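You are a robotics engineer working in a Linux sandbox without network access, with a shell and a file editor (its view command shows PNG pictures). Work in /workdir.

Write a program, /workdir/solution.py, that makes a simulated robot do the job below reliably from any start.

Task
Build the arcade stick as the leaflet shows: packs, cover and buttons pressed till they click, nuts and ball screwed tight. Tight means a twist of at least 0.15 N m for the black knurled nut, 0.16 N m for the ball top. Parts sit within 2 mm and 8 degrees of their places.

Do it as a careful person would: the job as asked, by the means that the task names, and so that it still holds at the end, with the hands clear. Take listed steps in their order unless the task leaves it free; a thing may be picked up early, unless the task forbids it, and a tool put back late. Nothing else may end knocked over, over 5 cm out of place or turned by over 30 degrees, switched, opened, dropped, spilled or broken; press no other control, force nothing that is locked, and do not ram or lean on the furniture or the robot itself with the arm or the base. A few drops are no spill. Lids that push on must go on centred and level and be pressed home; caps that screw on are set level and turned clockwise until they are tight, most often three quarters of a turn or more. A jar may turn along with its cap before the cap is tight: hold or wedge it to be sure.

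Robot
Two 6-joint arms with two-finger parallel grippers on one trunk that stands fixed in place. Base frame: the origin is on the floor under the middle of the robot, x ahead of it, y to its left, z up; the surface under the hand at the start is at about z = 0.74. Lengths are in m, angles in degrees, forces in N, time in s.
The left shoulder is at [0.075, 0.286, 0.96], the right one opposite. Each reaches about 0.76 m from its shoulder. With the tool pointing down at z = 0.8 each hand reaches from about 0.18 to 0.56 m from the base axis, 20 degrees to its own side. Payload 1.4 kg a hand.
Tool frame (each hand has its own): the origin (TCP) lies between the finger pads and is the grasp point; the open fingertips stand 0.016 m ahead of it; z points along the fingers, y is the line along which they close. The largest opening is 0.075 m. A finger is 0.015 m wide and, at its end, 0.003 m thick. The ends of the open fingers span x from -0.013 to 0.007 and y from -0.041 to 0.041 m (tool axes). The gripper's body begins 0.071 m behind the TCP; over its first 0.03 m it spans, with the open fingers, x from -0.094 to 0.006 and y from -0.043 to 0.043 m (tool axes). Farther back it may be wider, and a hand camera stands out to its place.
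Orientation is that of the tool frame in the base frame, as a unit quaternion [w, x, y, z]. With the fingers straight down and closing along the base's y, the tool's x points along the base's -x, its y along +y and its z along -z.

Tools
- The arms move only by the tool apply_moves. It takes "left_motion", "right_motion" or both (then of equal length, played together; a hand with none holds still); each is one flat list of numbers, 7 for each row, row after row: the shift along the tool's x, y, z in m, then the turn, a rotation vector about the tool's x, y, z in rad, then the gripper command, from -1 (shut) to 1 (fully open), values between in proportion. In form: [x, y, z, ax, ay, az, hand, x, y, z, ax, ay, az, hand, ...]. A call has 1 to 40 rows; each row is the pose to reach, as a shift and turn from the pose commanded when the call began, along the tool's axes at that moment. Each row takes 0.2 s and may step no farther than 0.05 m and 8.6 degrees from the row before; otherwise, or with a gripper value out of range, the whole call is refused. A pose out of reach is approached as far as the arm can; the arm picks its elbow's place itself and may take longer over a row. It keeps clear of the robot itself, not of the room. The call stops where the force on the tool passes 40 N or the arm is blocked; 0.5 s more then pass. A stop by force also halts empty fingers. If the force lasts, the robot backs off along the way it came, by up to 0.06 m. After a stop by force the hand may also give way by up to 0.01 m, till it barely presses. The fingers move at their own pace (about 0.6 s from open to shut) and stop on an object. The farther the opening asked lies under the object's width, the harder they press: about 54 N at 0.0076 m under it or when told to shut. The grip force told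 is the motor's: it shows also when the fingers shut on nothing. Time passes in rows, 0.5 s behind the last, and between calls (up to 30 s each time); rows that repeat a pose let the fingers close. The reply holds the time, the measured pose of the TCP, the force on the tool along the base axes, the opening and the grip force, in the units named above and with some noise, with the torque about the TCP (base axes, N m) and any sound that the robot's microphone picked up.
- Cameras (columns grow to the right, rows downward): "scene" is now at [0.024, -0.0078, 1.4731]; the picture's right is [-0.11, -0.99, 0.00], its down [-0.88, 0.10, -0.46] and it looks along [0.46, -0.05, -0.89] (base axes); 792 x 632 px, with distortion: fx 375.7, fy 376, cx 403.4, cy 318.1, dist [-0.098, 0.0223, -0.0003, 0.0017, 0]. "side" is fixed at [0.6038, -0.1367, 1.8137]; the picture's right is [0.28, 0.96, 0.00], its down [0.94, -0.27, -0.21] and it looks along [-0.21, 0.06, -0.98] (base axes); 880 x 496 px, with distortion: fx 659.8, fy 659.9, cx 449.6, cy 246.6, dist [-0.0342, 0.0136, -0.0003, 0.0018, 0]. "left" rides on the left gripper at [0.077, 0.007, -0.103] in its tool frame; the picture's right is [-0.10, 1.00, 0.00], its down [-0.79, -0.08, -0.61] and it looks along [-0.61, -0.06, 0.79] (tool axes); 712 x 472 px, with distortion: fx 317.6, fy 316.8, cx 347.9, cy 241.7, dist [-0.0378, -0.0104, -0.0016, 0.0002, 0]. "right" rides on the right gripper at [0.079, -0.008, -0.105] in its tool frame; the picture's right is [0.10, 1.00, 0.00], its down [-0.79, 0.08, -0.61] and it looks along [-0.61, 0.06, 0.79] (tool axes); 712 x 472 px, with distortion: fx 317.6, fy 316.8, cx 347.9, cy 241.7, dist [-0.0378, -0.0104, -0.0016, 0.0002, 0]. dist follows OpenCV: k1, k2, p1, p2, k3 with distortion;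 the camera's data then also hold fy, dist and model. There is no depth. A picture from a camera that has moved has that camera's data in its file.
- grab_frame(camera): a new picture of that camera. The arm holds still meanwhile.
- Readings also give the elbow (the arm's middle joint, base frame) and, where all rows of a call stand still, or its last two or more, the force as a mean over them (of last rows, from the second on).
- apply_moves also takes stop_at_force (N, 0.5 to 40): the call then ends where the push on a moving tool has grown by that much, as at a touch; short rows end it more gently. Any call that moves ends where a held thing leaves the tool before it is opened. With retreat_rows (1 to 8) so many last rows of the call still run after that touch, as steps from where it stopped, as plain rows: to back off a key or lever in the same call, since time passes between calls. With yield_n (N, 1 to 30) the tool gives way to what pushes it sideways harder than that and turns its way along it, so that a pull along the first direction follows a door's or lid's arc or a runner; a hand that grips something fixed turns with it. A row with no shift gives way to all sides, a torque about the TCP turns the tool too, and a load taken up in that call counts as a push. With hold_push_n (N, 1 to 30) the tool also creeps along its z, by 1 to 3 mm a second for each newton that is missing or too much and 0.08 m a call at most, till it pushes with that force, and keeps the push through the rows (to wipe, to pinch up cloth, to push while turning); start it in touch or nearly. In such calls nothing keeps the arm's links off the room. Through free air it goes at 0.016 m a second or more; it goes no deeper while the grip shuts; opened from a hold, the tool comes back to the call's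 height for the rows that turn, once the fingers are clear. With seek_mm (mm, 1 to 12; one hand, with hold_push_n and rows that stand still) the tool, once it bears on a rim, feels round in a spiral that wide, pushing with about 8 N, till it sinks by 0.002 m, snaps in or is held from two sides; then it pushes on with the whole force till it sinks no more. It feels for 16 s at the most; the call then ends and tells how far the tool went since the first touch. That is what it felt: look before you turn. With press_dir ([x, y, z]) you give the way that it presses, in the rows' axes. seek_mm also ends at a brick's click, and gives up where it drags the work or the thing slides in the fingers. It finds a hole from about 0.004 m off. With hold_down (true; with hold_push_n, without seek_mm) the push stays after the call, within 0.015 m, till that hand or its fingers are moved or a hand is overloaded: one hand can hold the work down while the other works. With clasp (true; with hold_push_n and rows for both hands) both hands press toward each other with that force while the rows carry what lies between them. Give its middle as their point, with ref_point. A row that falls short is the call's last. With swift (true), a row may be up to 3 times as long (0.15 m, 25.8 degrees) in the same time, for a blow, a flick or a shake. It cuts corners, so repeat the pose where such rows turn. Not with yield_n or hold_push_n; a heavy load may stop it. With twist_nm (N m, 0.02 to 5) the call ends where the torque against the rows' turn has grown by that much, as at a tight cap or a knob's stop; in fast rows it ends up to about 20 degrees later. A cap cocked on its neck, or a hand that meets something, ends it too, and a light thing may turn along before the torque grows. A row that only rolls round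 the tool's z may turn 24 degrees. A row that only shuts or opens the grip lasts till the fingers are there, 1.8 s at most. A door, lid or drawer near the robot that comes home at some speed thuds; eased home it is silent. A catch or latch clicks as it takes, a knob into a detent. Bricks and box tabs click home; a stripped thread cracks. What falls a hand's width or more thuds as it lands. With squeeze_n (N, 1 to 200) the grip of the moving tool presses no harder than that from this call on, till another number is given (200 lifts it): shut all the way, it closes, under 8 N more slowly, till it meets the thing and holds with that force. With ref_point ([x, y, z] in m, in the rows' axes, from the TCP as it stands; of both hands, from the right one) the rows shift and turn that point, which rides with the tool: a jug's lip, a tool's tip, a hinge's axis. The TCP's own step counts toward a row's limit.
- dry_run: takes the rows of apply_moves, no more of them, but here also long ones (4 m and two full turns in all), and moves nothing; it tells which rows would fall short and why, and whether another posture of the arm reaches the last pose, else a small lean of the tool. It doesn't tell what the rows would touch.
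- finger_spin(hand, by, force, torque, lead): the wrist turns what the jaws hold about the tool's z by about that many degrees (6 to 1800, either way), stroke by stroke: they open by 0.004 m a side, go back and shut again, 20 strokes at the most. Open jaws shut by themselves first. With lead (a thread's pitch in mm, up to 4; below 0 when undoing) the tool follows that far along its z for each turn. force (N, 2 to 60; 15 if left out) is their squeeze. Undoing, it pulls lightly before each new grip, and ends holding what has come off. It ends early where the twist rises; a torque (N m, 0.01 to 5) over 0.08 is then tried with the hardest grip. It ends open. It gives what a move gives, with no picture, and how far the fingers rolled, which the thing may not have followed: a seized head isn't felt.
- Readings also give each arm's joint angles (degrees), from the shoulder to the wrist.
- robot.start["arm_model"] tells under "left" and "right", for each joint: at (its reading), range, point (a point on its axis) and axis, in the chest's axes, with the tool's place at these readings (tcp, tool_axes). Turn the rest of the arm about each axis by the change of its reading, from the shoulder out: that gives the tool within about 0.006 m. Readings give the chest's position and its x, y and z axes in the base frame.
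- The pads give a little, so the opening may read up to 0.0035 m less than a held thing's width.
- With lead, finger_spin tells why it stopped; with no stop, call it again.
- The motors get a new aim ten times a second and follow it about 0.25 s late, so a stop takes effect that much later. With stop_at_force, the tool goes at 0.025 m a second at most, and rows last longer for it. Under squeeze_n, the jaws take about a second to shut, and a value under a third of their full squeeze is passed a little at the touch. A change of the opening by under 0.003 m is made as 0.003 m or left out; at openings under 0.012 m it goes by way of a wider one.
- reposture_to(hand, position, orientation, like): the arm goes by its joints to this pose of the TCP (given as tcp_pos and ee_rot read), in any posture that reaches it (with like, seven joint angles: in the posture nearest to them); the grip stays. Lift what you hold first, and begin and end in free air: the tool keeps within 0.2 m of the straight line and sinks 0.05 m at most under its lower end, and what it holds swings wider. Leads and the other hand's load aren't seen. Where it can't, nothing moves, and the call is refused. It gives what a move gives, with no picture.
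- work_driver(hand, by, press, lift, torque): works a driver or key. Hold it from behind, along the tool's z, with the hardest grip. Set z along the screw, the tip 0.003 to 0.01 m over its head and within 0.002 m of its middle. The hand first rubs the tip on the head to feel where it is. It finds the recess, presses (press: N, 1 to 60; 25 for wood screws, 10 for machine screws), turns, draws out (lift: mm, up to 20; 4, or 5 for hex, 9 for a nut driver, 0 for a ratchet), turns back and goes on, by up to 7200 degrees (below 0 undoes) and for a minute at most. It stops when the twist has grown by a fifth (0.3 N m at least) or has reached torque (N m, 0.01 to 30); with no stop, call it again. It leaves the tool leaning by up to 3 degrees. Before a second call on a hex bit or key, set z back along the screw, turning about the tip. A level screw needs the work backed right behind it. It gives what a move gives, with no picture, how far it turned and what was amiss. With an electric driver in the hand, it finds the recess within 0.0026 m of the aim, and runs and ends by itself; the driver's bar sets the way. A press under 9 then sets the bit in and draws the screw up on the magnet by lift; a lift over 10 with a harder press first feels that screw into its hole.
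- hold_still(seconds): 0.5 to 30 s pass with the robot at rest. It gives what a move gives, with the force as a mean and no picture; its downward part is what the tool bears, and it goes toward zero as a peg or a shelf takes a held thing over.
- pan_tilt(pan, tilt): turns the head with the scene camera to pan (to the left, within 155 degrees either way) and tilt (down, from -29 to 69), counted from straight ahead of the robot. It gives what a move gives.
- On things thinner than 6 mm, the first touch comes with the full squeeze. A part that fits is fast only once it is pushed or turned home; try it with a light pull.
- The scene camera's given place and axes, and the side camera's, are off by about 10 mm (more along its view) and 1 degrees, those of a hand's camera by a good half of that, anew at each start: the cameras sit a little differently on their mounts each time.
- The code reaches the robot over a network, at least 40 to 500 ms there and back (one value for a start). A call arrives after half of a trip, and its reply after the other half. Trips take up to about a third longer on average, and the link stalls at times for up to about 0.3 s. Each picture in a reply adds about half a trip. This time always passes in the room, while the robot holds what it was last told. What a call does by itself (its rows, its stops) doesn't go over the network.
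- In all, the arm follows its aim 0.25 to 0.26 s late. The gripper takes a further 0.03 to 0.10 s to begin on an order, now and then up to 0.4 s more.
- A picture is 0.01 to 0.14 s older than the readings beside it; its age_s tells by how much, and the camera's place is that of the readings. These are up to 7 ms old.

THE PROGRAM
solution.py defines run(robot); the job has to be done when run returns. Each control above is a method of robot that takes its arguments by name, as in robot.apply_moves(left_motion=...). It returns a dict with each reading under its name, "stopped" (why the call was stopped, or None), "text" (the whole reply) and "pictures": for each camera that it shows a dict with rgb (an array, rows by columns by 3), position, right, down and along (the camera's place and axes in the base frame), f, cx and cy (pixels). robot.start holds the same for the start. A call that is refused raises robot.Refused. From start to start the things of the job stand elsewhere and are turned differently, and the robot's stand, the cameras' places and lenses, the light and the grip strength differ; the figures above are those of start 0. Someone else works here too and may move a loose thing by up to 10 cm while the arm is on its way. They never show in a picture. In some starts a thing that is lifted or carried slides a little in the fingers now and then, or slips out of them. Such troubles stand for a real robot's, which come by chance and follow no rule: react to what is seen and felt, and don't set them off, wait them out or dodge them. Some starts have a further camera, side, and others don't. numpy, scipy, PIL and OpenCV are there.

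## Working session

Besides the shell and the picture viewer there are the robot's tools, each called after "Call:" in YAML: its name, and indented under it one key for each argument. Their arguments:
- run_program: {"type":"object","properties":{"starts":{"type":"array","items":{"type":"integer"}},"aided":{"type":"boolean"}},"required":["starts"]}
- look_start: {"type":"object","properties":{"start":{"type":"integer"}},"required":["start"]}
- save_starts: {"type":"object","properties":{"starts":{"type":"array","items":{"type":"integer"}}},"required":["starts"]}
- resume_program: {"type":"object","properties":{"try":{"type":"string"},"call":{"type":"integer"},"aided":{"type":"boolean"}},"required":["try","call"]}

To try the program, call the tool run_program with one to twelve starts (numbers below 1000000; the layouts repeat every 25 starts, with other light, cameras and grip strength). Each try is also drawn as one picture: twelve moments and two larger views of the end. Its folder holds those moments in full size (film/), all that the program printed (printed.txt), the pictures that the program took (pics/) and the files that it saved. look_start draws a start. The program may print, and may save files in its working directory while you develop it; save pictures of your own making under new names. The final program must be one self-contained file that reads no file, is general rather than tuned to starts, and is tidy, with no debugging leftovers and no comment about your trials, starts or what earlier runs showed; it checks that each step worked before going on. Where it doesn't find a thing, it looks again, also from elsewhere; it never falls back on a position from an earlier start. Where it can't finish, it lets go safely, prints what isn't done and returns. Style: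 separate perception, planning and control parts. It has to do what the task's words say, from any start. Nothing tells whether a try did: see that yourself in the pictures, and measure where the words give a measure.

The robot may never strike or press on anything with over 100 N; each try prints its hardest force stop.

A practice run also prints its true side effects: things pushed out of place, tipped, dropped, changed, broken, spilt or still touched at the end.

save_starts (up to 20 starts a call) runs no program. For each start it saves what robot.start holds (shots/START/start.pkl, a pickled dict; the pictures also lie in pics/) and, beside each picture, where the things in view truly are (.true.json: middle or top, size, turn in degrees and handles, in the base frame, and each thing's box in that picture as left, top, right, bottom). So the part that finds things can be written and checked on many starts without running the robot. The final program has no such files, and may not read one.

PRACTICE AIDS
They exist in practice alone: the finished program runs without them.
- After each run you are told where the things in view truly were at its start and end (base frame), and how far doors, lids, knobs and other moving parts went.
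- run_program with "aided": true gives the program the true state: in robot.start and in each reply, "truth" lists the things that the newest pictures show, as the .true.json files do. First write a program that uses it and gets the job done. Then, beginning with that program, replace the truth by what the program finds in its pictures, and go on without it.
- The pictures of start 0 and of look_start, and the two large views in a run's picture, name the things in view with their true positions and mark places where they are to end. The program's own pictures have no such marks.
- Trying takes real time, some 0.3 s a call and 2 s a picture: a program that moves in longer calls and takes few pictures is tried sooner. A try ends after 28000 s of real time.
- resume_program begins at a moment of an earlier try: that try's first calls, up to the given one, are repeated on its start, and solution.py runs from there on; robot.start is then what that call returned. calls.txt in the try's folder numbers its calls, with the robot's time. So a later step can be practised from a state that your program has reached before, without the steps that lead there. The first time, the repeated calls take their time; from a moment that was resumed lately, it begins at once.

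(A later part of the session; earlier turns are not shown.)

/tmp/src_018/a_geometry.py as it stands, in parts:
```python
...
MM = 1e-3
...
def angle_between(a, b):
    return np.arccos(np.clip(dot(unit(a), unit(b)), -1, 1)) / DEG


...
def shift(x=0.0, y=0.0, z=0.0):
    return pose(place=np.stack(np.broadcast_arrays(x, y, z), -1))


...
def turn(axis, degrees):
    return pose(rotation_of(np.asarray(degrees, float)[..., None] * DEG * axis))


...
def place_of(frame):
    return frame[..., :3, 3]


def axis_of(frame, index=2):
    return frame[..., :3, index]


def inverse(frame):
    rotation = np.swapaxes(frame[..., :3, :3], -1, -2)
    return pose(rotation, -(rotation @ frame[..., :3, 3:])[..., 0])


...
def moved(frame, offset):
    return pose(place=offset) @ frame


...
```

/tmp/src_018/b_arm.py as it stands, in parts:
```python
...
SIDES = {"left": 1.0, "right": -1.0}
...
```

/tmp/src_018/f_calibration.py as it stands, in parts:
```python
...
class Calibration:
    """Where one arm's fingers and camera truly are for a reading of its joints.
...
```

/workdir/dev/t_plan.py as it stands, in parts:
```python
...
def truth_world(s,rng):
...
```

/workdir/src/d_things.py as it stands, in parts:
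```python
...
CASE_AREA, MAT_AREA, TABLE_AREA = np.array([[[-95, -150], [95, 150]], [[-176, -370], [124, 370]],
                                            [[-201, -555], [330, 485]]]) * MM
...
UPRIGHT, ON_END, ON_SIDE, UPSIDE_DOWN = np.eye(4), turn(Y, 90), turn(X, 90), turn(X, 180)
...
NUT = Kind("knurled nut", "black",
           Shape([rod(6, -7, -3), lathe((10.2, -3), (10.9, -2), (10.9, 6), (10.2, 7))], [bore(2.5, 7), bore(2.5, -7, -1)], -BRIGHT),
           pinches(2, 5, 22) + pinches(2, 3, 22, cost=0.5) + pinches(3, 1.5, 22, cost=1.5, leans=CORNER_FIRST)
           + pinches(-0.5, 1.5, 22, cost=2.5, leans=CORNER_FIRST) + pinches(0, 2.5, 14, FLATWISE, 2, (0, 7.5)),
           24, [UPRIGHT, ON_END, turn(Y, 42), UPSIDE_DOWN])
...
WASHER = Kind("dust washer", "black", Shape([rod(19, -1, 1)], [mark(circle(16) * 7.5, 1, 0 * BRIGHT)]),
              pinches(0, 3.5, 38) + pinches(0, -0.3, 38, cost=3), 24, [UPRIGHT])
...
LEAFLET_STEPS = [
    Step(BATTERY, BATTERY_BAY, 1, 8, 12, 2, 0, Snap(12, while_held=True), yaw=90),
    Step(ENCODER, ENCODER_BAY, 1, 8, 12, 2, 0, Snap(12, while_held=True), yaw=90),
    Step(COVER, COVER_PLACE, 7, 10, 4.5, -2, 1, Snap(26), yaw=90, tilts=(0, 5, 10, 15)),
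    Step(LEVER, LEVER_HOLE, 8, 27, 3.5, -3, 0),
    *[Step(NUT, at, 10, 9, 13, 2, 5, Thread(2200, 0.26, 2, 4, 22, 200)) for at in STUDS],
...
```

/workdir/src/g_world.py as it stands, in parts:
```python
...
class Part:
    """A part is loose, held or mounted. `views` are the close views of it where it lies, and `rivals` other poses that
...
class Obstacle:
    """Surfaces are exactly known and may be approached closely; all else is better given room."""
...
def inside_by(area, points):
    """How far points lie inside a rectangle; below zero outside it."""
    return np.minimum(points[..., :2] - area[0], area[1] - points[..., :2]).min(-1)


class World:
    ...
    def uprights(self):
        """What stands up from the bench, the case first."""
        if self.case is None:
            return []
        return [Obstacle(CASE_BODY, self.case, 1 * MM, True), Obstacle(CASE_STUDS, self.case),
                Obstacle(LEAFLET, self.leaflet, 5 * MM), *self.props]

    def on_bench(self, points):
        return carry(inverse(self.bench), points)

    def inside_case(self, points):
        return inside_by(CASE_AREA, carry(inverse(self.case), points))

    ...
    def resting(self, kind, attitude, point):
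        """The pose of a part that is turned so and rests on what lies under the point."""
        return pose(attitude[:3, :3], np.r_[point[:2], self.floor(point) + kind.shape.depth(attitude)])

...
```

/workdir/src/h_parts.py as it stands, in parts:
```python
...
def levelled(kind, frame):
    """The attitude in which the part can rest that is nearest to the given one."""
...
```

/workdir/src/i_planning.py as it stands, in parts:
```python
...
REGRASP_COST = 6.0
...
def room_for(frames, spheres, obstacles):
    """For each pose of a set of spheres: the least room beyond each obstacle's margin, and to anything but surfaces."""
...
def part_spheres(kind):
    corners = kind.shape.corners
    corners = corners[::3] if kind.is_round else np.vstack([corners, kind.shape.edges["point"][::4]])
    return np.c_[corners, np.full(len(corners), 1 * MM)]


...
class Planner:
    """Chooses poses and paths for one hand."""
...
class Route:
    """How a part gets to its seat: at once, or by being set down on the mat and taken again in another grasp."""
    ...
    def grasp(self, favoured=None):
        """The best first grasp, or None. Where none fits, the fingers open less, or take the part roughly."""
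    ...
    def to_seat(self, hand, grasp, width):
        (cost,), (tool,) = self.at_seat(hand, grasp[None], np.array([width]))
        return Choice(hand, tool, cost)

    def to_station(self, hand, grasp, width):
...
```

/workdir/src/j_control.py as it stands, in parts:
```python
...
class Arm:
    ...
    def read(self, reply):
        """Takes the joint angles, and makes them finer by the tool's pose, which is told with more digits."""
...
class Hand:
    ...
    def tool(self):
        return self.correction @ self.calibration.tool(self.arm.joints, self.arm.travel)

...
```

```bash
cd /workdir; cat src/h_parts.py
```

```text
# ======================================================================================================================
# Perception: the parts
# ======================================================================================================================

CELL, RING, SEARCH_REACH = 2 * MM, 4 * MM, 20 * MM
PLAINLY_THERE, STILL_THERE, CLOSE_CALL = 0.75, 0.5, 0.08
GLOSS_ALLOWANCES = {NUT: (0.1, 0.5), SLEEVE: (0.1, 0.5), WASHER: (0.25, 0.5), COVER: (0.25, 0), BUTTONS["white"]: (0.15, 0.8)}
HUES = dict(red=(5, 2.3), orange=(36, 2.2), yellow=(55, 2.2), green=(130, 1.35), blue=(-144, 1.3), purple=(-86, 0.65))
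HUE_CIRCLE = np.exp(2j * np.pi * np.arange(3) / 3) * np.sqrt(2 / 3)


def likeness(colour, departure):
    """How well departures from the bare surface's colour (as logarithms) suit a part of this colour, from 0 to 1."""
    brightness, chroma = departure.mean(-1), departure @ HUE_CIRCLE
    if colour in HUES:
        hue, strength = HUES[colour]
        off_hue = np.angle(chroma * np.exp(-1j * hue * DEG), deg=True)
        return np.clip(2.5 * abs(chroma) / strength - 0.5, 0, 1) * np.exp(-(off_hue / 15) ** 4)
    shade = dict(white=brightness / 0.5, black=-brightness / 1.6 - 0.15, grey=brightness / 0.3)[colour]
    return np.clip(shade, 0, 1) * np.clip(2 - abs(chroma) / 0.25, 0, 1)


def blurred(image, weights, width):
    """A weighted mean over a neighbourhood that is `width` cells wide."""
    weights = weights.astype(np.float32)[..., None]
    stack = np.dstack([image.reshape(weights.shape[:2] + (-1,)) * weights, weights]).astype(np.float32)
    coarse = max(1, int(width / 2))
    small = cv2.GaussianBlur(cv2.resize(stack, None, fx=1 / coarse, fy=1 / coarse, interpolation=cv2.INTER_AREA), (0, 0), width / coarse)
    stack = cv2.resize(small, stack.shape[1::-1])
    return (stack[..., :-1] / (stack[..., -1:] + 1e-4)).reshape(image.shape)


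class Overview:
    """A picture as seen from above: how each cell of the bench departs from the colour of the bare surface there."""

    def __init__(self, world, picture):
        self.world, self.picture = world, picture
        xs, ys = (np.arange(low - 0.03, high + 0.03, CELL) for low, high in TABLE_AREA.T)
        cells = grid(xs, ys, [0.0]).reshape(len(xs), len(ys), 3)
        case, mat, table = world.inside_case(carry(world.bench, cells)), inside_by(MAT_AREA, cells), inside_by(TABLE_AREA, cells)
        self.corner = cells[0, 0].copy()
        cells[case < 0, 2] = MAT_TOP - CASE_TOP
        self.places = carry(world.bench, cells)
        self.pixels = picture.project(self.places)
        uprights = [carry(thing.frame, piece.corners) for thing in world.uprights() for piece in thing.shape.pieces]
        marks = [carry(world.case, level(outline, 0)) for outline in CASE_HOLES + CASE_RAILS + [CASE_STRIPE]]
        self.shown = np.where(case < 0, picture.is_free(self.pixels, picture.without(uprights, 1)),
                              picture.is_free(self.pixels, picture.without(uprights[1:], 1)))
        self.plain = self.shown & ((case < 0) | picture.is_free(self.pixels, picture.without(marks, 2)))
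        self.plain &= (abs(case) > 3 * MM) & (abs(mat + 1 * MM) > 3 * MM) & (table > 3 * MM)
        colours = np.log(sample(picture.light, self.pixels) + DARK_NOISE)
        self.ground = np.zeros_like(colours)
        for surface in (case > 0, (case <= 0) & (mat > 0), mat <= 0):
            bare = self.plain & surface
            if bare.any():
                usual = np.median(colours[bare], 0)
                ground = usual
                for tolerance in (1.0, 0.6, 0.35):
                    ground = usual + blurred(colours - usual, bare & (norm(colours - ground) < tolerance), 14)
                self.ground[surface] = ground[surface]
        self.departure = colours - self.ground

    def usable(self, kind):
        return (self.shown if kind.colour in HUES else self.plain).astype(np.uint8)

    def spots(self, kind, free, count):
        """The pixels and places at which the bench looks most like this kind of part."""
        usable = self.usable(kind) & self.picture.is_free(self.pixels, free)
        like, width = likeness(kind.colour, self.departure), 0.6 * np.ptp(kind.shape.corners, axis=0)[:2].min() / 2 / CELL
        response = blurred(like * usable, 0.4 + 0.6 * usable, width) - 0.8 * blurred(like, usable, 3 * width)
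        peaks = np.argwhere((response >= cv2.dilate(response, np.ones((7, 7)))) & (response > 0.06))
        found = []
        for place in self.places[tuple(peaks[np.argsort(-response[tuple(peaks.T)])].T)]:
            if len(found) < count and all(norm(place - other) > 1.3 * kind.shape.radius for other in found):
                found.append(place)
        return found


def oddness(frame):
    return np.interp(frame[2, 2], (-0.8, -0.5, 0.98, 1), (0.08, 0.04, 0.04, 0))


class Patch:
    """A finer look at an overview round one spot, for matching silhouettes against the colour of a kind of part."""

    def __init__(self, overview, kind, free, spot, reach):
        self.world, self.picture, self.view = overview.world, overview.picture, (overview.picture, free)
        self.kind, self.spot = kind, spot
        self.cell = 1 * MM if kind.shape.radius < 0.04 else 2 * MM
        self.half = int((1.5 * kind.shape.radius + reach + 2 * RING) / self.cell)
        self.reach, steps = int(reach / self.cell), np.arange(-self.half, self.half + 1) * self.cell
        places = spot + grid(steps, steps, [0.0]).reshape(len(steps), len(steps), 3)
        pixels, cells = self.picture.project(places), ((self.world.on_bench(places) - overview.corner) / CELL)[..., 1::-1]
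        departure = np.log(sample(self.picture.light, pixels) + DARK_NOISE) - sample(overview.ground, cells, cv2.INTER_NEAREST)
        self.usable = (self.picture.is_free(pixels, free) & self.picture.is_free(cells, overview.usable(kind))).astype(np.float32)
        self.like = np.max([likeness(colour, departure) for colour in (kind.colour, kind.label) if colour], 0).astype(np.float32) * self.usable

    def flattened(self, points):
        """Where the lines of sight through points meet the level of the spot."""
        eye = self.picture.eye
        return eye + (points - eye) * ((self.spot[2] - eye[2]) / (points[..., 2:] - eye[2]))

    def lifted(self, place, z):
        eye = self.picture.eye
        return eye + (place - eye) * (z - eye[2]) / (place[2] - eye[2])

    def scores(self, frame, reach):
        """By how much the colour suits the part better inside its silhouette than round it, for each shift."""
        half = self.half - reach
        inside = np.zeros((2 * half + 1,) * 2, np.uint8)
        for piece in self.kind.shape.pieces:
            cells = (self.flattened(carry(frame, piece.corners)) - self.spot)[:, 1::-1] / self.cell + half
            middle = cells.mean(0)
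            outline = cv2.convexHull(np.round((cells - 0.4 * unit(cells - middle)) * 16).astype(np.int32))
            cv2.fillConvexPoly(inside, outline, 1, shift=4)
        ring = cv2.dilate(inside, cv2.getStructuringElement(cv2.MORPH_ELLIPSE, (2 * int(RING / self.cell) + 1,) * 2)) - inside
        means = [cv2.matchTemplate(self.like, mask, cv2.TM_CCORR)
                 / np.maximum(cv2.matchTemplate(self.usable, mask, cv2.TM_CCORR), least * mask.sum() + 1)
                 for mask, least in ((inside.astype(np.float32), 0.75), (ring.astype(np.float32), 0.4))]
        return means[0] - means[1]

    def match(self, attitude):
        """The best score of the part in this attitude, and its pose."""
        height = self.world.resting(self.kind, attitude, self.spot)[2, 3]
        scores = self.scores(pose(attitude[:3, :3], self.lifted(self.spot, height)), self.reach)
        place = self.spot + np.r_[np.subtract(np.unravel_index(scores.argmax(), scores.shape), self.reach), 0] * self.cell
        height = self.world.resting(self.kind, attitude, self.lifted(place, height))[2, 3]
        return scores.max(), pose(attitude[:3, :3], self.lifted(place, height))

    def score(self, frame):
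        middle = self.reach
        offset = (self.flattened(place_of(frame)) - self.spot) / self.cell
        row, column = np.clip(np.round(offset[:2]), -middle, middle).astype(int)
        return self.scores(moved(frame, self.lifted(self.spot - np.array([row, column, 0]) * self.cell, frame[2, 3])
                                 - self.lifted(self.spot, frame[2, 3])), middle)[middle + row, middle + column]

    def backing(self, frame):
        """What the silhouette adds to the evidence of the edges. Gloss may take it away, and the cover's misleads."""
        allowance, weight = GLOSS_ALLOWANCES.get(self.kind, (0, 1))
        return allowance + weight * max(self.score(frame), 0)

    def matches(self):
        """Scores and poses, best first."""
        attitudes = likely_attitudes(self.world, self.kind, self.lifted(self.spot, self.spot[2] + 5 * MM))
        found = [(score - oddness(frame), frame) for score, frame in map(self.match, attitudes)]
        return sorted(found, key=lambda item: -item[0])


def levelled(kind, frame):
    """The attitude in which the part can rest that is nearest to the given one."""
    up, ups = frame[2, :3], (np.array(kind.rests)[:, None] @ kind.spins)[..., 2, :3].reshape(-1, 3)
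    nearest = ups[(ups @ up).argmax()]
    if kind.is_round:
        nearest = np.r_[unit(up[:2] + 1e-9) * norm(nearest[:2]), nearest[2]]
    return pose((swing_onto(swing(frame, nearest), Z) @ frame)[:3, :3], place_of(frame))


def likely_attitudes(world, kind, point):
    """The ways in which a part may lie at a point; at the mat's edge it may lean outward."""
    yaws = turn(Z, np.arange(0, 360, 15))
    groups = [yaws[:round(kind.period / 15) if abs(rest[2, 2]) > 0.99 else 24] @ rest for rest in kind.rests]
    if world.at_mat_edge(kind, point) and kind.shape.radius < 0.04:
        local = world.on_bench(point)
        insides = np.r_[local[:2] - MAT_AREA[0], MAT_AREA[1] - local[:2]]
        hinge = swing(world.bench, np.array([-Y, X, Y, -X])[insides.argmin()])
        groups += [turn(hinge, tilt) @ groups[0] for tilt in ((15, 30, 45) if kind.is_round else (18,))]
    return np.concatenate(groups[:1] if kind is BALL else groups)


def centred(kind, picture, free, frame, reach):
    """The pose, at the same height, at which the part's edges lie best on those of the picture."""
    _, shifted = best_shift(kind.shape, picture, free, frame, reach / picture.pixel_size(place_of(frame)))
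    return pose(frame[:3, :3], picture.on_level(picture.project(place_of(shifted)), frame[2, 3])[0])


def distinct(kind, scored, count):
    """The best-scoring poses that differ in attitude."""
    chosen = []
    for _, frame in sorted(scored, key=lambda item: -item[0]):
        if len(chosen) < count and all(kind.turn_between(frame, other) > 18 for other in chosen):
            chosen.append(frame)
    return chosen


def drafted(patch, frame):
    """The score and the pose of a part that is fitted to one view, free to lean."""
    fit = fit_pose(patch.kind.shape, [patch.view], frame, belief((10, 10, 3), (12, 12, 20)), reaches=(6, 3, 2))
    return scrutiny(patch.kind.shape, *patch.view, fit.frame) + patch.backing(fit.frame), fit.frame


def drafts_by_silhouette(patch):
    """Scores and poses that begin from where the colours suit the part."""
    kind = patch.kind
    matches = [(score + (frame[2, 2] > 0.999 and kind.is_round), frame) for score, frame in patch.matches()]
    best = sorted(score for score, _ in matches)[-2:][0]
    return [drafted(patch, centred(kind, *patch.view, frame, 3 * MM if best > 0.45 else SEARCH_REACH))
            for frame in distinct(kind, [match for match in matches if match[0] > best - 0.25], 32)]


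def drafts_by_outline(patch, point):
    """Scores and poses that begin from where the edges suit the part. Gloss and shade spoil a colourless silhouette."""
    world, kind = patch.world, patch.kind
    if kind is WASHER and norm(point - world.washer_place) < 0.025:
        point = world.washer_place
    attitudes = likely_attitudes(world, kind, point)
    if world.at_mat_edge(kind, point):
        attitudes = np.concatenate([attitudes, turn(Z, np.arange(0, 360, 45)) @ turn(Y, 22)])
    return [drafted(patch, centred(kind, *patch.view, world.resting(kind, attitude, point), SEARCH_REACH)) for attitude in attitudes]


def drafts_by_top(kind, picture, free, frame, reach):
    """Scores and poses at which a box's top, level with that at `frame`, lies on edges. A glossy box shows little else."""
    corner = kind.shape.corners.max(0)
    sides, inner, half = np.round(corner[:2] / MM).astype(int), int(reach / MM), int((norm(corner) + reach) / MM)
    steps, near = np.arange(-half, half + 1) * MM, slice(half - inner, half + inner + 1)
    pixels = picture.project(place_of(frame) + grid(steps, steps, corner[2:]).reshape(len(steps), len(steps), 3))
    view, drafts = np.dstack([sample(np.log(picture.light.mean(-1) + DARK_NOISE), pixels), picture.is_free(pixels, free)]), []

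    def on_two_sides(grey, shown, apart, length):
        change = abs(cv2.blur(np.roll(grey, 1, 0) - np.roll(grey, -1, 0), (9, 1)))
        edges = cv2.blur(np.where(shown > 0.99, clearness(cv2.dilate(change, np.ones((3, 1)))), 0.3), (2 * length, 1))
        return (np.roll(edges, apart, 0) + np.roll(edges, -apart, 0))[near, near]

    for yaw in np.arange(0, 180, 1.5):
        grey, shown = cv2.split(cv2.warpAffine(view, cv2.getRotationMatrix2D((half, half), -yaw, 1), view.shape[:2]))
        scores = on_two_sides(grey, shown, *sides) + on_two_sides(grey.T, shown.T, *sides[::-1]).T
        offset = np.subtract(np.unravel_index(scores.argmax(), scores.shape), inner) * MM
        drafts.append((scores.max(), pose(place=place_of(frame)) @ turn(Z, yaw) @ shift(*offset)))
    return drafts


def ways_to_rest(world, kind, frame, views):
    """A part fitted as lying flat and, where that differs, as leaning on something; each with how unlikely that is."""
    flat = world.resting(kind, frame if kind is BALL else levelled(kind, frame), place_of(frame))
    turns = (0.01, 0.01) if kind is BALL else ((1, 1, 25), (15, 15, 25))
    flat = fit_pose(kind.shape, views, flat, belief((10, 10, 0.5), turns[0])).frame
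    leaning = fit_pose(kind.shape, views, frame, belief((10, 10, 3), turns[1])).frame
    yield flat, oddness(flat)
    if angle_between(leaning[2, :3], flat[2, :3]) > 7 or abs(leaning[2, 3] - flat[2, 3]) > 4.5 * MM:
        yield leaning, oddness(flat) + (0.03 if world.at_mat_edge(kind, place_of(leaning)) else 0.12)


def drafts_near(overview, view, part):
    """The likeliest poses near a part's supposed place, each with the patch of its kind, for all that may lie there."""
    world, point, drafts = overview.world, place_of(part.frame), []
    spot = overview.picture.on_level(overview.picture.project(point), world.floor(point))[0]
    for kind in world.lookalikes(part.kind):
        patch = Patch(overview, kind, view[1], spot, SEARCH_REACH)
        if kind is COVER:
            scored = drafts_by_top(kind, *view, world.resting(kind, UPRIGHT, point), 3 * SEARCH_REACH)
        else:
            scored = drafts_by_outline(patch, point) if kind in (NUT, WASHER, SLEEVE) else drafts_by_silhouette(patch)
        drafts += [(patch, frame) for frame in distinct(kind, scored, 8 if kind is NUT else 3)]
    return drafts


@dataclass
class Verdict:
    """How plainly the last view shows a part, and the other poses that suit the views nearly as well."""
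    score: float
    kind: Kind
    frame: np.ndarray
    rivals: list


def recognise(drafts, views):
    """Chooses the draft that suits the views best. Each view may be a little off."""
    found = []
    for patch, draft in drafts:
        for frame, handicap in ways_to_rest(patch.world, patch.kind, draft, views):
            eased = [fit_pose(patch.kind.shape, [view], frame, belief((2, 2, 0.7), 1), reaches=(4, 3, 2)).frame for view in views]
            scores = [scrutiny(patch.kind.shape, *view, own) for view, own in zip(views, eased)]
            scores[-1] += patch.backing(eased[-1])
            found.append((np.mean(scores) - handicap, scores[-1], patch.kind, eased[-1]))
    best, score, kind, frame = max(found, key=lambda item: item[0])
    rivals = [other for rank, _, other_kind, other in found if rank > best - CLOSE_CALL
              and (other_kind is not kind or kind is not BALL and kind.turn_between(frame, other) > 25)]
    return Verdict(score, kind, frame, rivals)


def identify(overview, part):
    """Brings a loose part up to date from a close view; tells whether it is there. Earlier views count unless it has moved."""
    world, picture = overview.world, overview.picture
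    views = [(picture, picture.without(world.hulls(but=part, unchecked=False)))]
    drafts = drafts_near(overview, views[0], part)
    verdict = recognise(drafts, views)
    if part.views:
        drafts += [(drafts[0][0], frame) for frame in [part.frame] + part.rivals]
        known = recognise([draft for draft in drafts if gap(draft[1], part.frame)[0] < 12 * MM], part.views[-3:] + views)
        if known.score > STILL_THERE and (known.score > verdict.score - 0.4 or gap(verdict.frame, known.frame)[0] < 5 * MM):
            verdict, views = known, part.views[-3:] + views
    score, kind, frame = verdict.score, verdict.kind, verdict.frame
    say("identify", part.kind.name, "->", kind.name, "views", len(views), "rivals", len(verdict.rivals), "score %.2f" % score, "tilt %.0f" % angle_between(axis_of(frame), Z), "slant %.0f" % angle_between(picture.eye - place_of(frame), Z), offset_of(frame, part.frame)[:3] / MM, place_of(frame) / MM)  # dev
    note("fit", number=picture.number, kind=kind.name, frame=frame, score=score, views=len(views), before=part.frame, was=part.kind.name, had=len(part.views))  # dev
    part.support = score
    if len(views) == 1 and score < PLAINLY_THERE:
        part.views = []
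        return False
    if kind is BALL and part.kind is BALL:
        frame = pose(part.frame[:3, :3], place_of(frame))
    part.kind, part.frame, part.views, part.rivals = kind, frame, views, verdict.rivals
    for other in world.parts_at(place_of(frame)):
        if other.state == "loose" and not other.views:
            world.parts.remove(other)
    if kind is BALL:
        find_bore(part, *views[-1], 2 * MM)
    return True


def shows_well(picture, part, target):
    """Whether a close view of one part is also good for another."""
    place = place_of(part.frame)
    return (gap(part.frame, target.frame)[0] < 0.12 and angle_between(picture.eye - place, Z) < 50
            and picture.is_free(picture.project(place + 0.02 * np.c_[circle(8), np.zeros(8)])).all())


def find_parts(world, picture, wanted, least_score):
    """Looks for the wanted kinds of part, plainest first, wherever no part is known to be; adds them to the world."""
    overview = Overview(world, picture)
    for kinds in SEARCH_ORDER:
        missing = [kind for kind in wanted if kind in kinds]
        if not missing:
            continue
        free = picture.without(world.hulls(), 1)
        spots = overview.spots(missing[0], free, len(missing) + 4)
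        best = {kind: [Patch(overview, kind, free, spot, 5 * MM + kind.shape.radius ** 2 / 0.11).matches()[0] for spot in spots]
                for kind in set(missing)}
        note("candidates", best={kind.name: value for kind, value in best.items()})  # dev
        scores = np.array([[-1 if world.is_blank(kind, place_of(frame)) else score for score, frame in best[kind]]
                           for kind in missing])
        for row, column in zip(*linear_sum_assignment(-scores)):
            frame = best[missing[row]][column][1]
            if scores[row, column] > least_score and not world.parts_at(place_of(frame)):
                world.parts.append(Part(missing[row], frame, support=scores[row, column]))


def find_bore(part, picture, free, reach):
    """Turns the ball's frame to where its bore shows, or else to where it may yet be; tells whether it shows."""
    _, frame = best_shift(BALL.shape, picture, free, part.frame, reach / picture.pixel_size(place_of(part.frame)))
    frame = fit_pose(BALL.shape, [(picture, free)], frame, belief(5, 0.01)).frame
    directions = spread_directions(4000)
    first = unit(np.cross(directions, [0.48, 0.6, 0.64]))
    rings = directions[:, None] + np.multiply.outer([0.1, 0.28], circle(8) @ np.stack([first, np.cross(directions, first)], 1))
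    pixels = picture.project(carry(frame, BALL_RADIUS * MM * unit(rings)))
    inside, outside = np.log(sample(picture.light, pixels) + DARK_NOISE)
    shown = angle_between(swing(frame, directions), picture.eye - place_of(frame)) < 60
    shown &= picture.is_free(pixels[1], free).all(-1) & (np.median(outside[..., 0] - outside[..., 1], -1) > 0.8)
    darkness = shown * (np.quantile(outside[..., 0], 0.25, axis=-1) - inside[..., 0].mean(-1))
    seen, bore_at = darkness.max() > 0.45, -Z
    if seen:
        bore_at = unit(np.maximum(darkness - 0.6 * darkness.max(), 0) @ directions)
        part.unseen = directions[angle_between(directions, bore_at) < 10]
    else:
        for candidates in (part.unseen, spread_directions(500)):
            part.unseen = candidates[~shown[(candidates @ directions.T).argmax(1)]]
            if len(part.unseen) > 5:
                break
        if shown[0]:
            crowds = (part.unseen @ part.unseen.T > np.cos(25 * DEG)).sum(1)
            bore_at = part.unseen[(crowds * (3 - part.unseen[:, 2])).argmax()]
    rotation = swing_onto(-Z, bore_at)
    say("bore", seen, "%.2f" % darkness.max(), "shown", shown.sum(), "turned %.0f" % angle_between(-Z, bore_at), "tilt %.0f" % angle_between(swing(part.frame, bore_at), -Z), offset_of(frame, part.frame)[:3] / MM)  # dev
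    note("bore", number=picture.number, frame=frame @ rotation, seen=seen, darkness=darkness.max())  # dev
    part.frame, part.unseen = part.frame @ rotation, part.unseen @ rotation[:3, :3]
    return seen


def fit_held(picture, kind, in_hand, surety):
    """The pose in the tool's frame of a part between the fingers, and the best evidence that there has been for it.

    A part that has shown more plainly before is taken to have moved only where that fits much better.
    """
    tool, shape, views = picture.tool, kind.shape_over_case, [(picture, picture.free)]
    slack = belief((2, 0.4, 2), (1, 0.01 if kind is BALL else 3, 1), tool)
    stayed = fit_pose(shape, views, tool @ in_hand, belief(0.2, 0.2), reaches=(3, 2))
    eased, *slid = (fit_pose(shape, views, tool @ shift(*slide) @ in_hand, slack, reaches=(6, 4, 3, 2, 2))
                    for slide in np.array([(0, 0, 0), (0, 0, 5), (4, 0, 0), (-4, 0, 0)]) * MM)
    slipped = max(slid, key=lambda fit: fit.evidence)
    handicap = 0.15 if eased.evidence < surety - 0.1 else -0.03
    _, fit = max([(stayed.evidence, stayed), (eased.evidence - handicap, eased), (slipped.evidence - 0.15, slipped)],
                 key=lambda item: item[0])
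    say("held", kind.name, "evidence %.2f %.2f %.2f" % (stayed.evidence, eased.evidence, slipped.evidence), "support %.2f" % fit.support, fit.count, offset_of(inverse(tool) @ fit.frame, in_hand) / PU)  # dev
    note("held", number=picture.number, kind=kind.name, frame=fit.frame, before=tool @ in_hand, evidence=fit.evidence)  # dev
    return inverse(tool) @ fit.frame, max(surety, fit.evidence) if fit is stayed else fit.evidence


def height_on_seat(picture, part):
    """How far a mounted part shows above its seat; NaN if it doesn't show there."""
    fits = [fit_pose(part.kind.shape_over_case, [(picture, picture.free)], moved(part.frame, lift * Z), belief((0.7, 0.7, 3), 1.5))
            for lift in (0, 5 * MM)]
    fit = max(fits, key=lambda fit: fit.evidence)
    say("seated", part.kind.name, "evidence %.2f" % fit.evidence, "support %.2f" % fit.support, fit.count, offset_of(fit.frame, part.frame) / PU)  # dev
    note("seated", number=picture.number, kind=part.kind.name, frame=fit.frame, before=part.frame, evidence=fit.evidence)  # dev
    return offset_of(fit.frame, part.frame)[2] if fit.evidence > 0.45 else np.nan
```

```bash
cd /workdir; cat dev/t_plan.py; cat dev/p2.sh; cat dev/build.py; ls dev; cat dev/brief.py
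```

```text
exec(open('dev/lib.py').read()); exec(open('src/i_planning.py').read())
IDS=sum([pickle.load(open('dev/id%d.pkl'%i,'rb')) for i in (0,1)],[])
def truth_world(s,rng):
    T=TR[s]; w=[t for t in T if 'washer' in t['name']][0]['centre']; W=World(); C=shift(w[0]+.065,w[1]-.255,CASE_TOP); W.set_bench(C); W.leaflet=W.leaflet@shift(y=.012*(s in(8,19,23)))
    for t in T:
        k=kind_of(t['name']); yaw=t['yaw']+{BATTERY:180,ENCODER:180,LEVER:90}.get(k,0); fr=turn(Z,yaw); c=np.array(t['centre'])
        if t['tilt']>70 or k is BALL: fr=turn(Z,rng.uniform(0,360))@turn(Y,t['tilt'])
        elif t['tilt']>3:
            l=W.on_bench(c); d=np.r_[l[:2]-MAT_AREA[0],MAT_AREA[1]-l[:2]]; out=np.array([-X,-Y,X,Y])[d.argmin()]; fr=turn(np.cross(Z,out),t['tilt'])@fr
        for o in IDS:
            if o['s']==s and o['centre']==t['centre'] and o['ok'] and o['kind']==k.name and not (k is BALL and t['tilt']<50): fr=W.case@o['frame']; c=place_of(fr)
        W.parts.append(Part(k,pose(fr[:3,:3],c)))
    return W
if __name__=='__main__':
  for s in (list(range(25)) if len(sys.argv)<4 else list(map(int,sys.argv[3:])))[int(sys.argv[1])::int(sys.argv[2])]:
    rng=np.random.default_rng(s); W=truth_world(s,rng); PL={h:Planner(W,Calibration(h,shift(.078,0,-.104))) for h in SIDES}; t0=time.time(); out=[]
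    for p in PL.values(): p.calibration.terms[6:]=0; p.calibration.terms[18]=rng.normal()*.012
    for st in LEAFLET_STEPS:
        ps=[p for p in W.parts if p.kind is st.kind and p.state=='loose']
        if not ps: W.parts.append(Part(st.kind,W.case@st.seat,'mounted')); continue
        p=ps[0]; txt=st.kind.name.split()[-1 if st.kind in (NUT,SLEEVE,WASHER,COVER) else 0][:3]+':'; plain=True
        if min(pl.viewpoint(place_of(p.frame),PARKED,.17,28,but=p).cost for pl in PL.values())>6: txt+='BADVIEW '; plain=False
        for n in range(6):
            R=Route(W,PL,p,st); g=R.grasp()
            if g is not None and (g.is_rough or g.opening-g.width<.009): txt+='tight'+('ROUGH%.1f '%g.cost if g.is_rough else ' '); plain=False
            if g is None: txt+='NOGRASP(seat %s)'%[round(float(c.min()),1) for c in R.seat_costs.values()]; plain=False; break
            G=inverse(p.frame)@g.tool; d=seat=R.to_seat(g.hand,G,g.width)
            if g.is_rough: d=R.to_station(g.hand,G,g.width)
            elif seat.cost>REGRASP_COST: d=min(seat,R.to_station(g.hand,G,g.width),key=cost_of)
            if not np.isfinite(d.cost): txt+='NODEST'; plain=False; break
            a,b=angle_between(axis_of(g.tool),-Z),angle_between(axis_of(d.tool),-Z); txt+=f"{g.hand[0].upper()}{a:.0f}>{b:.0f} "; plain&=n==0 and max(a,b)<25
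            p.frame=d.tool@inverse(G)
            if d is seat:
                if st.kind is COVER: txt+='off%.0f tilt%.0f '%(G[0,3]/MM,angle_between(axis_of(p.frame),Z)); plain=False
                break
            p.frame=moved(p.frame,-1.5*MM*Z)
        if st.kind is BALL and g is not None:
            c=PL[g.hand].showing_pose(inverse(G),PARKED,hand_spheres(.035)); o=[h for h in SIDES if h!=g.hand][0]; W.raised_hands[g.hand]=c.tool; p.state='held'; fr=c.tool@inverse(G)
            v=PL[o].viewpoint(place_of(fr),PARKED,.2,20,-axis_of(fr)); W.raised_hands.clear(); txt+='show z%.2f %.0f '%(c.tool[2,3],angle_between(place_of(v.tool@shift(.078,0,-.104))-place_of(fr),-axis_of(fr))); plain=False
        p.frame=W.case@st.seat; p.state='mounted'
        if isinstance(st.fastening,Thread):
            c=min((pl.best_stroke(p,st.fastening) for pl in PL.values()),key=cost_of); txt+='['+c.hand[0]+('%d@%.0f]'%((len(c.tool)-1)*5,angle_between(axis_of(c.tool[0]),-Z)) if c.tool is not None else 'NONE]'); plain&=c.tool is not None and len(c.tool)>40
        if isinstance(st.fastening,Snap) and not st.fastening.while_held:
            c=min((pl.pressing_pose(p,PARKED) for pl in PL.values()),key=cost_of); a=angle_between(axis_of(c.tool),-Z); txt+='p%.0f'%a+('' if np.isfinite(c.cost) else 'NONE'); plain&=a<25 and np.isfinite(c.cost)
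        if not plain and (len(sys.argv)>3 or 'NO' in txt or 'tight' in txt or 'BAD' in txt or txt.count('>')>2): out.append(txt)
    print(s,'%.0fs'%(time.time()-t0),' '.join(out),flush=True)
export OMP_NUM_THREADS=1 OPENBLAS_NUM_THREADS=1; s=$1; shift; (python3 $s 0 2 "$@" > /tmp/o0 2>&1 & python3 $s 1 2 "$@" > /tmp/o1 2>&1; wait); sort -s -n -k1,1 /tmp/o0 /tmp/o1
import glob,sys
# usage: build.py [final | extra files...]
src=''.join(open(f).read() for f in sorted(glob.glob('/workdir/src/[a-z]_*.py')))
if sys.argv[1:]==['final']:
    src=''.join(l for l in src.splitlines(True) if not l.rstrip().endswith('# dev'))
else:
    src+='\n'+open('/workdir/dev/devhead.py').read()+''.join('\n'+open(f).read() for f in sys.argv[1:])
open('/workdir/solution.py','w').write(src.rstrip()+'\n'); compile(src,'solution.py','exec'); print(len(src.splitlines()),'lines')
arm0.py
balls.pkl
base0.py
brief.py
build.py
cal.pkl
cam0.py
caseba.py
core0.py
devhead.py
dry.pkl
e1.py
e2.py
e3.py
e4.py
e5.py
e6.py
e7.py
e8.py
e9.py
ed.py
f.sh
fake.py
fingba.py
id0.pkl
id1.pkl
kin0.py
kinfit.py
lib.py
logonly.py
mk_nuts.py
mont.py
nuts.pkl
p2.sh
resume.py
t_aim.py
t_all.py
t_ball.py
t_ball0.py
t_cal.py
t_case.py
t_col.py
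t_dims.py
t_dry.py
t_dry2.py
t_dry3.py
t_dry4.py
t_find.py
t_fits.py
t_fric.py
t_ghost.py
t_held.py
t_held2.py
t_hyp.py
t_hyp2.py
t_id.py
t_id2.py
t_look.py
t_moved.py
t_nutfeat.py
t_nuts.py
t_over.py
t_plan.py
t_plays.py
t_push.py
t_reach.py
t_replay.py
t_scenes.py
t_seat.py
t_show.py
t_slide.py
t_spots.py
t_targets.py
t_v.py
t_why.py
t_why2.py
t_zoom.py
truth.pkl
import sys,glob,re
for d in sorted(glob.glob('/workdir/runs/'+sys.argv[1]+'*')):
    out=[]; cur=None
    for l in open(d+'/say.txt'):
        p=l.split()
        if '=====' in l:
            if cur!=p[3]: cur=p[3]; out.append(' |%s@%s'%(cur,p[1][:-1]))
        elif 'MISHAP' in l:
            m=l.split('MISHAP')[1]
            out.append(' '+next((v for k,v in [('left the tool','H'),('did not go in','I'),('slid','S'),('no hand can take','T'),('missed','M'),('no longer','W'),('was found','F'),('right way','R'),('has left','L'),('not on its seat','N')] if k in m),'['+m.strip()[:40]+']'))
        elif 'GAVE' in l: out.append(' XX')
        elif 'CRASH' in l: out.append(' CRASH')
        elif 'NOT SEATED' in l: out.append(' ns')
        elif 'END' in l: out.append(' END@'+p[1])
    print(d.split('start')[-1],''.join(out))
```

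```bash
cd /workdir; cat > dev/t_mc.py <<'E'
exec(open('dev/t_plan.py').read().split("if __name__")[0])
def follow(W,PL,p,st):
    txt=''
    for n in range(6):
        R=Route(W,PL,p,st); g=R.grasp()
        if g is None: return txt+'NOGRASP'
        if g.is_rough: txt+='ROUGH '
        G=inverse(p.frame)@g.tool; d=seat=R.to_seat(g.hand,G,g.width)
        if g.is_rough: d=R.to_station(g.hand,G,g.width)
        elif seat.cost>REGRASP_COST: d=min(seat,R.to_station(g.hand,G,g.width),key=cost_of)
        if not np.isfinite(d.cost): return txt+'NODEST'
        txt+=f"{g.hand[0].upper()}{angle_between(axis_of(g.tool),-Z):.0f}>{angle_between(axis_of(d.tool),-Z):.0f} "
        p.frame=d.tool@inverse(G)
        if d is seat: return txt
        p.frame=moved(p.frame,-1.5*MM*Z)
    return txt+'NOEND'
for s in range(25)[int(sys.argv[1])::int(sys.argv[2])]:
    rng=np.random.default_rng(s+100); 
    for trial in range(8):
        W=truth_world(s,rng); PL={h:Planner(W,Calibration(h,shift(.078,0,-.104))) for h in SIDES}
        for pl in PL.values(): pl.calibration.terms[6:]=0
        flip=trial==0
        p=[q for q in W.parts if q.kind is NUT][0] if flip and any(q.kind is NUT for q in W.parts) else W.parts[rng.integers(len(W.parts))]
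        if p.kind is WASHER: continue
        for _ in range(200):
            a=rng.uniform(0,6.28); pt=place_of(p.frame)+rng.uniform(.04,.07)*np.array([np.cos(a),np.sin(a),0])
            fr=W.resting(p.kind,UPSIDE_DOWN if flip and p.kind is NUT else turn(Z,rng.uniform(0,360))@levelled(p.kind,p.frame),pt)
            if inside_by(MAT_AREA,W.on_bench(pt))>.015 and W.inside_case(pt)<0 and room_for(moved(fr,.003*Z)[None],part_spheres(p.kind),W.uprights()+[Obstacle(q.kind.shape,q.frame) for q in W.parts if q is not p])[0][0]>.008: break
        else: continue
        p.frame=fr
        for st in LEAFLET_STEPS:
            if st.kind is p.kind: break
            qs=[q for q in W.parts if q.kind is st.kind and q.state=='loose']
            if qs: qs[0].frame=W.case@st.seat; qs[0].state='mounted'
            else: W.parts.append(Part(st.kind,W.case@st.seat,'mounted'))
        at=(place_of(fr)/MM).round(); txt=follow(W,PL,p,st)
        if flip or 'NO' in txt or 'ROUGH' in txt or txt.count('>')>2: print(s,'flip' if flip else '',p.kind.name,at,txt,flush=True)
E
nohup bash dev/p2.sh dev/t_mc.py > /tmp/mc.out 2>&1 &
sleep 2
```

```text
(no output)
```

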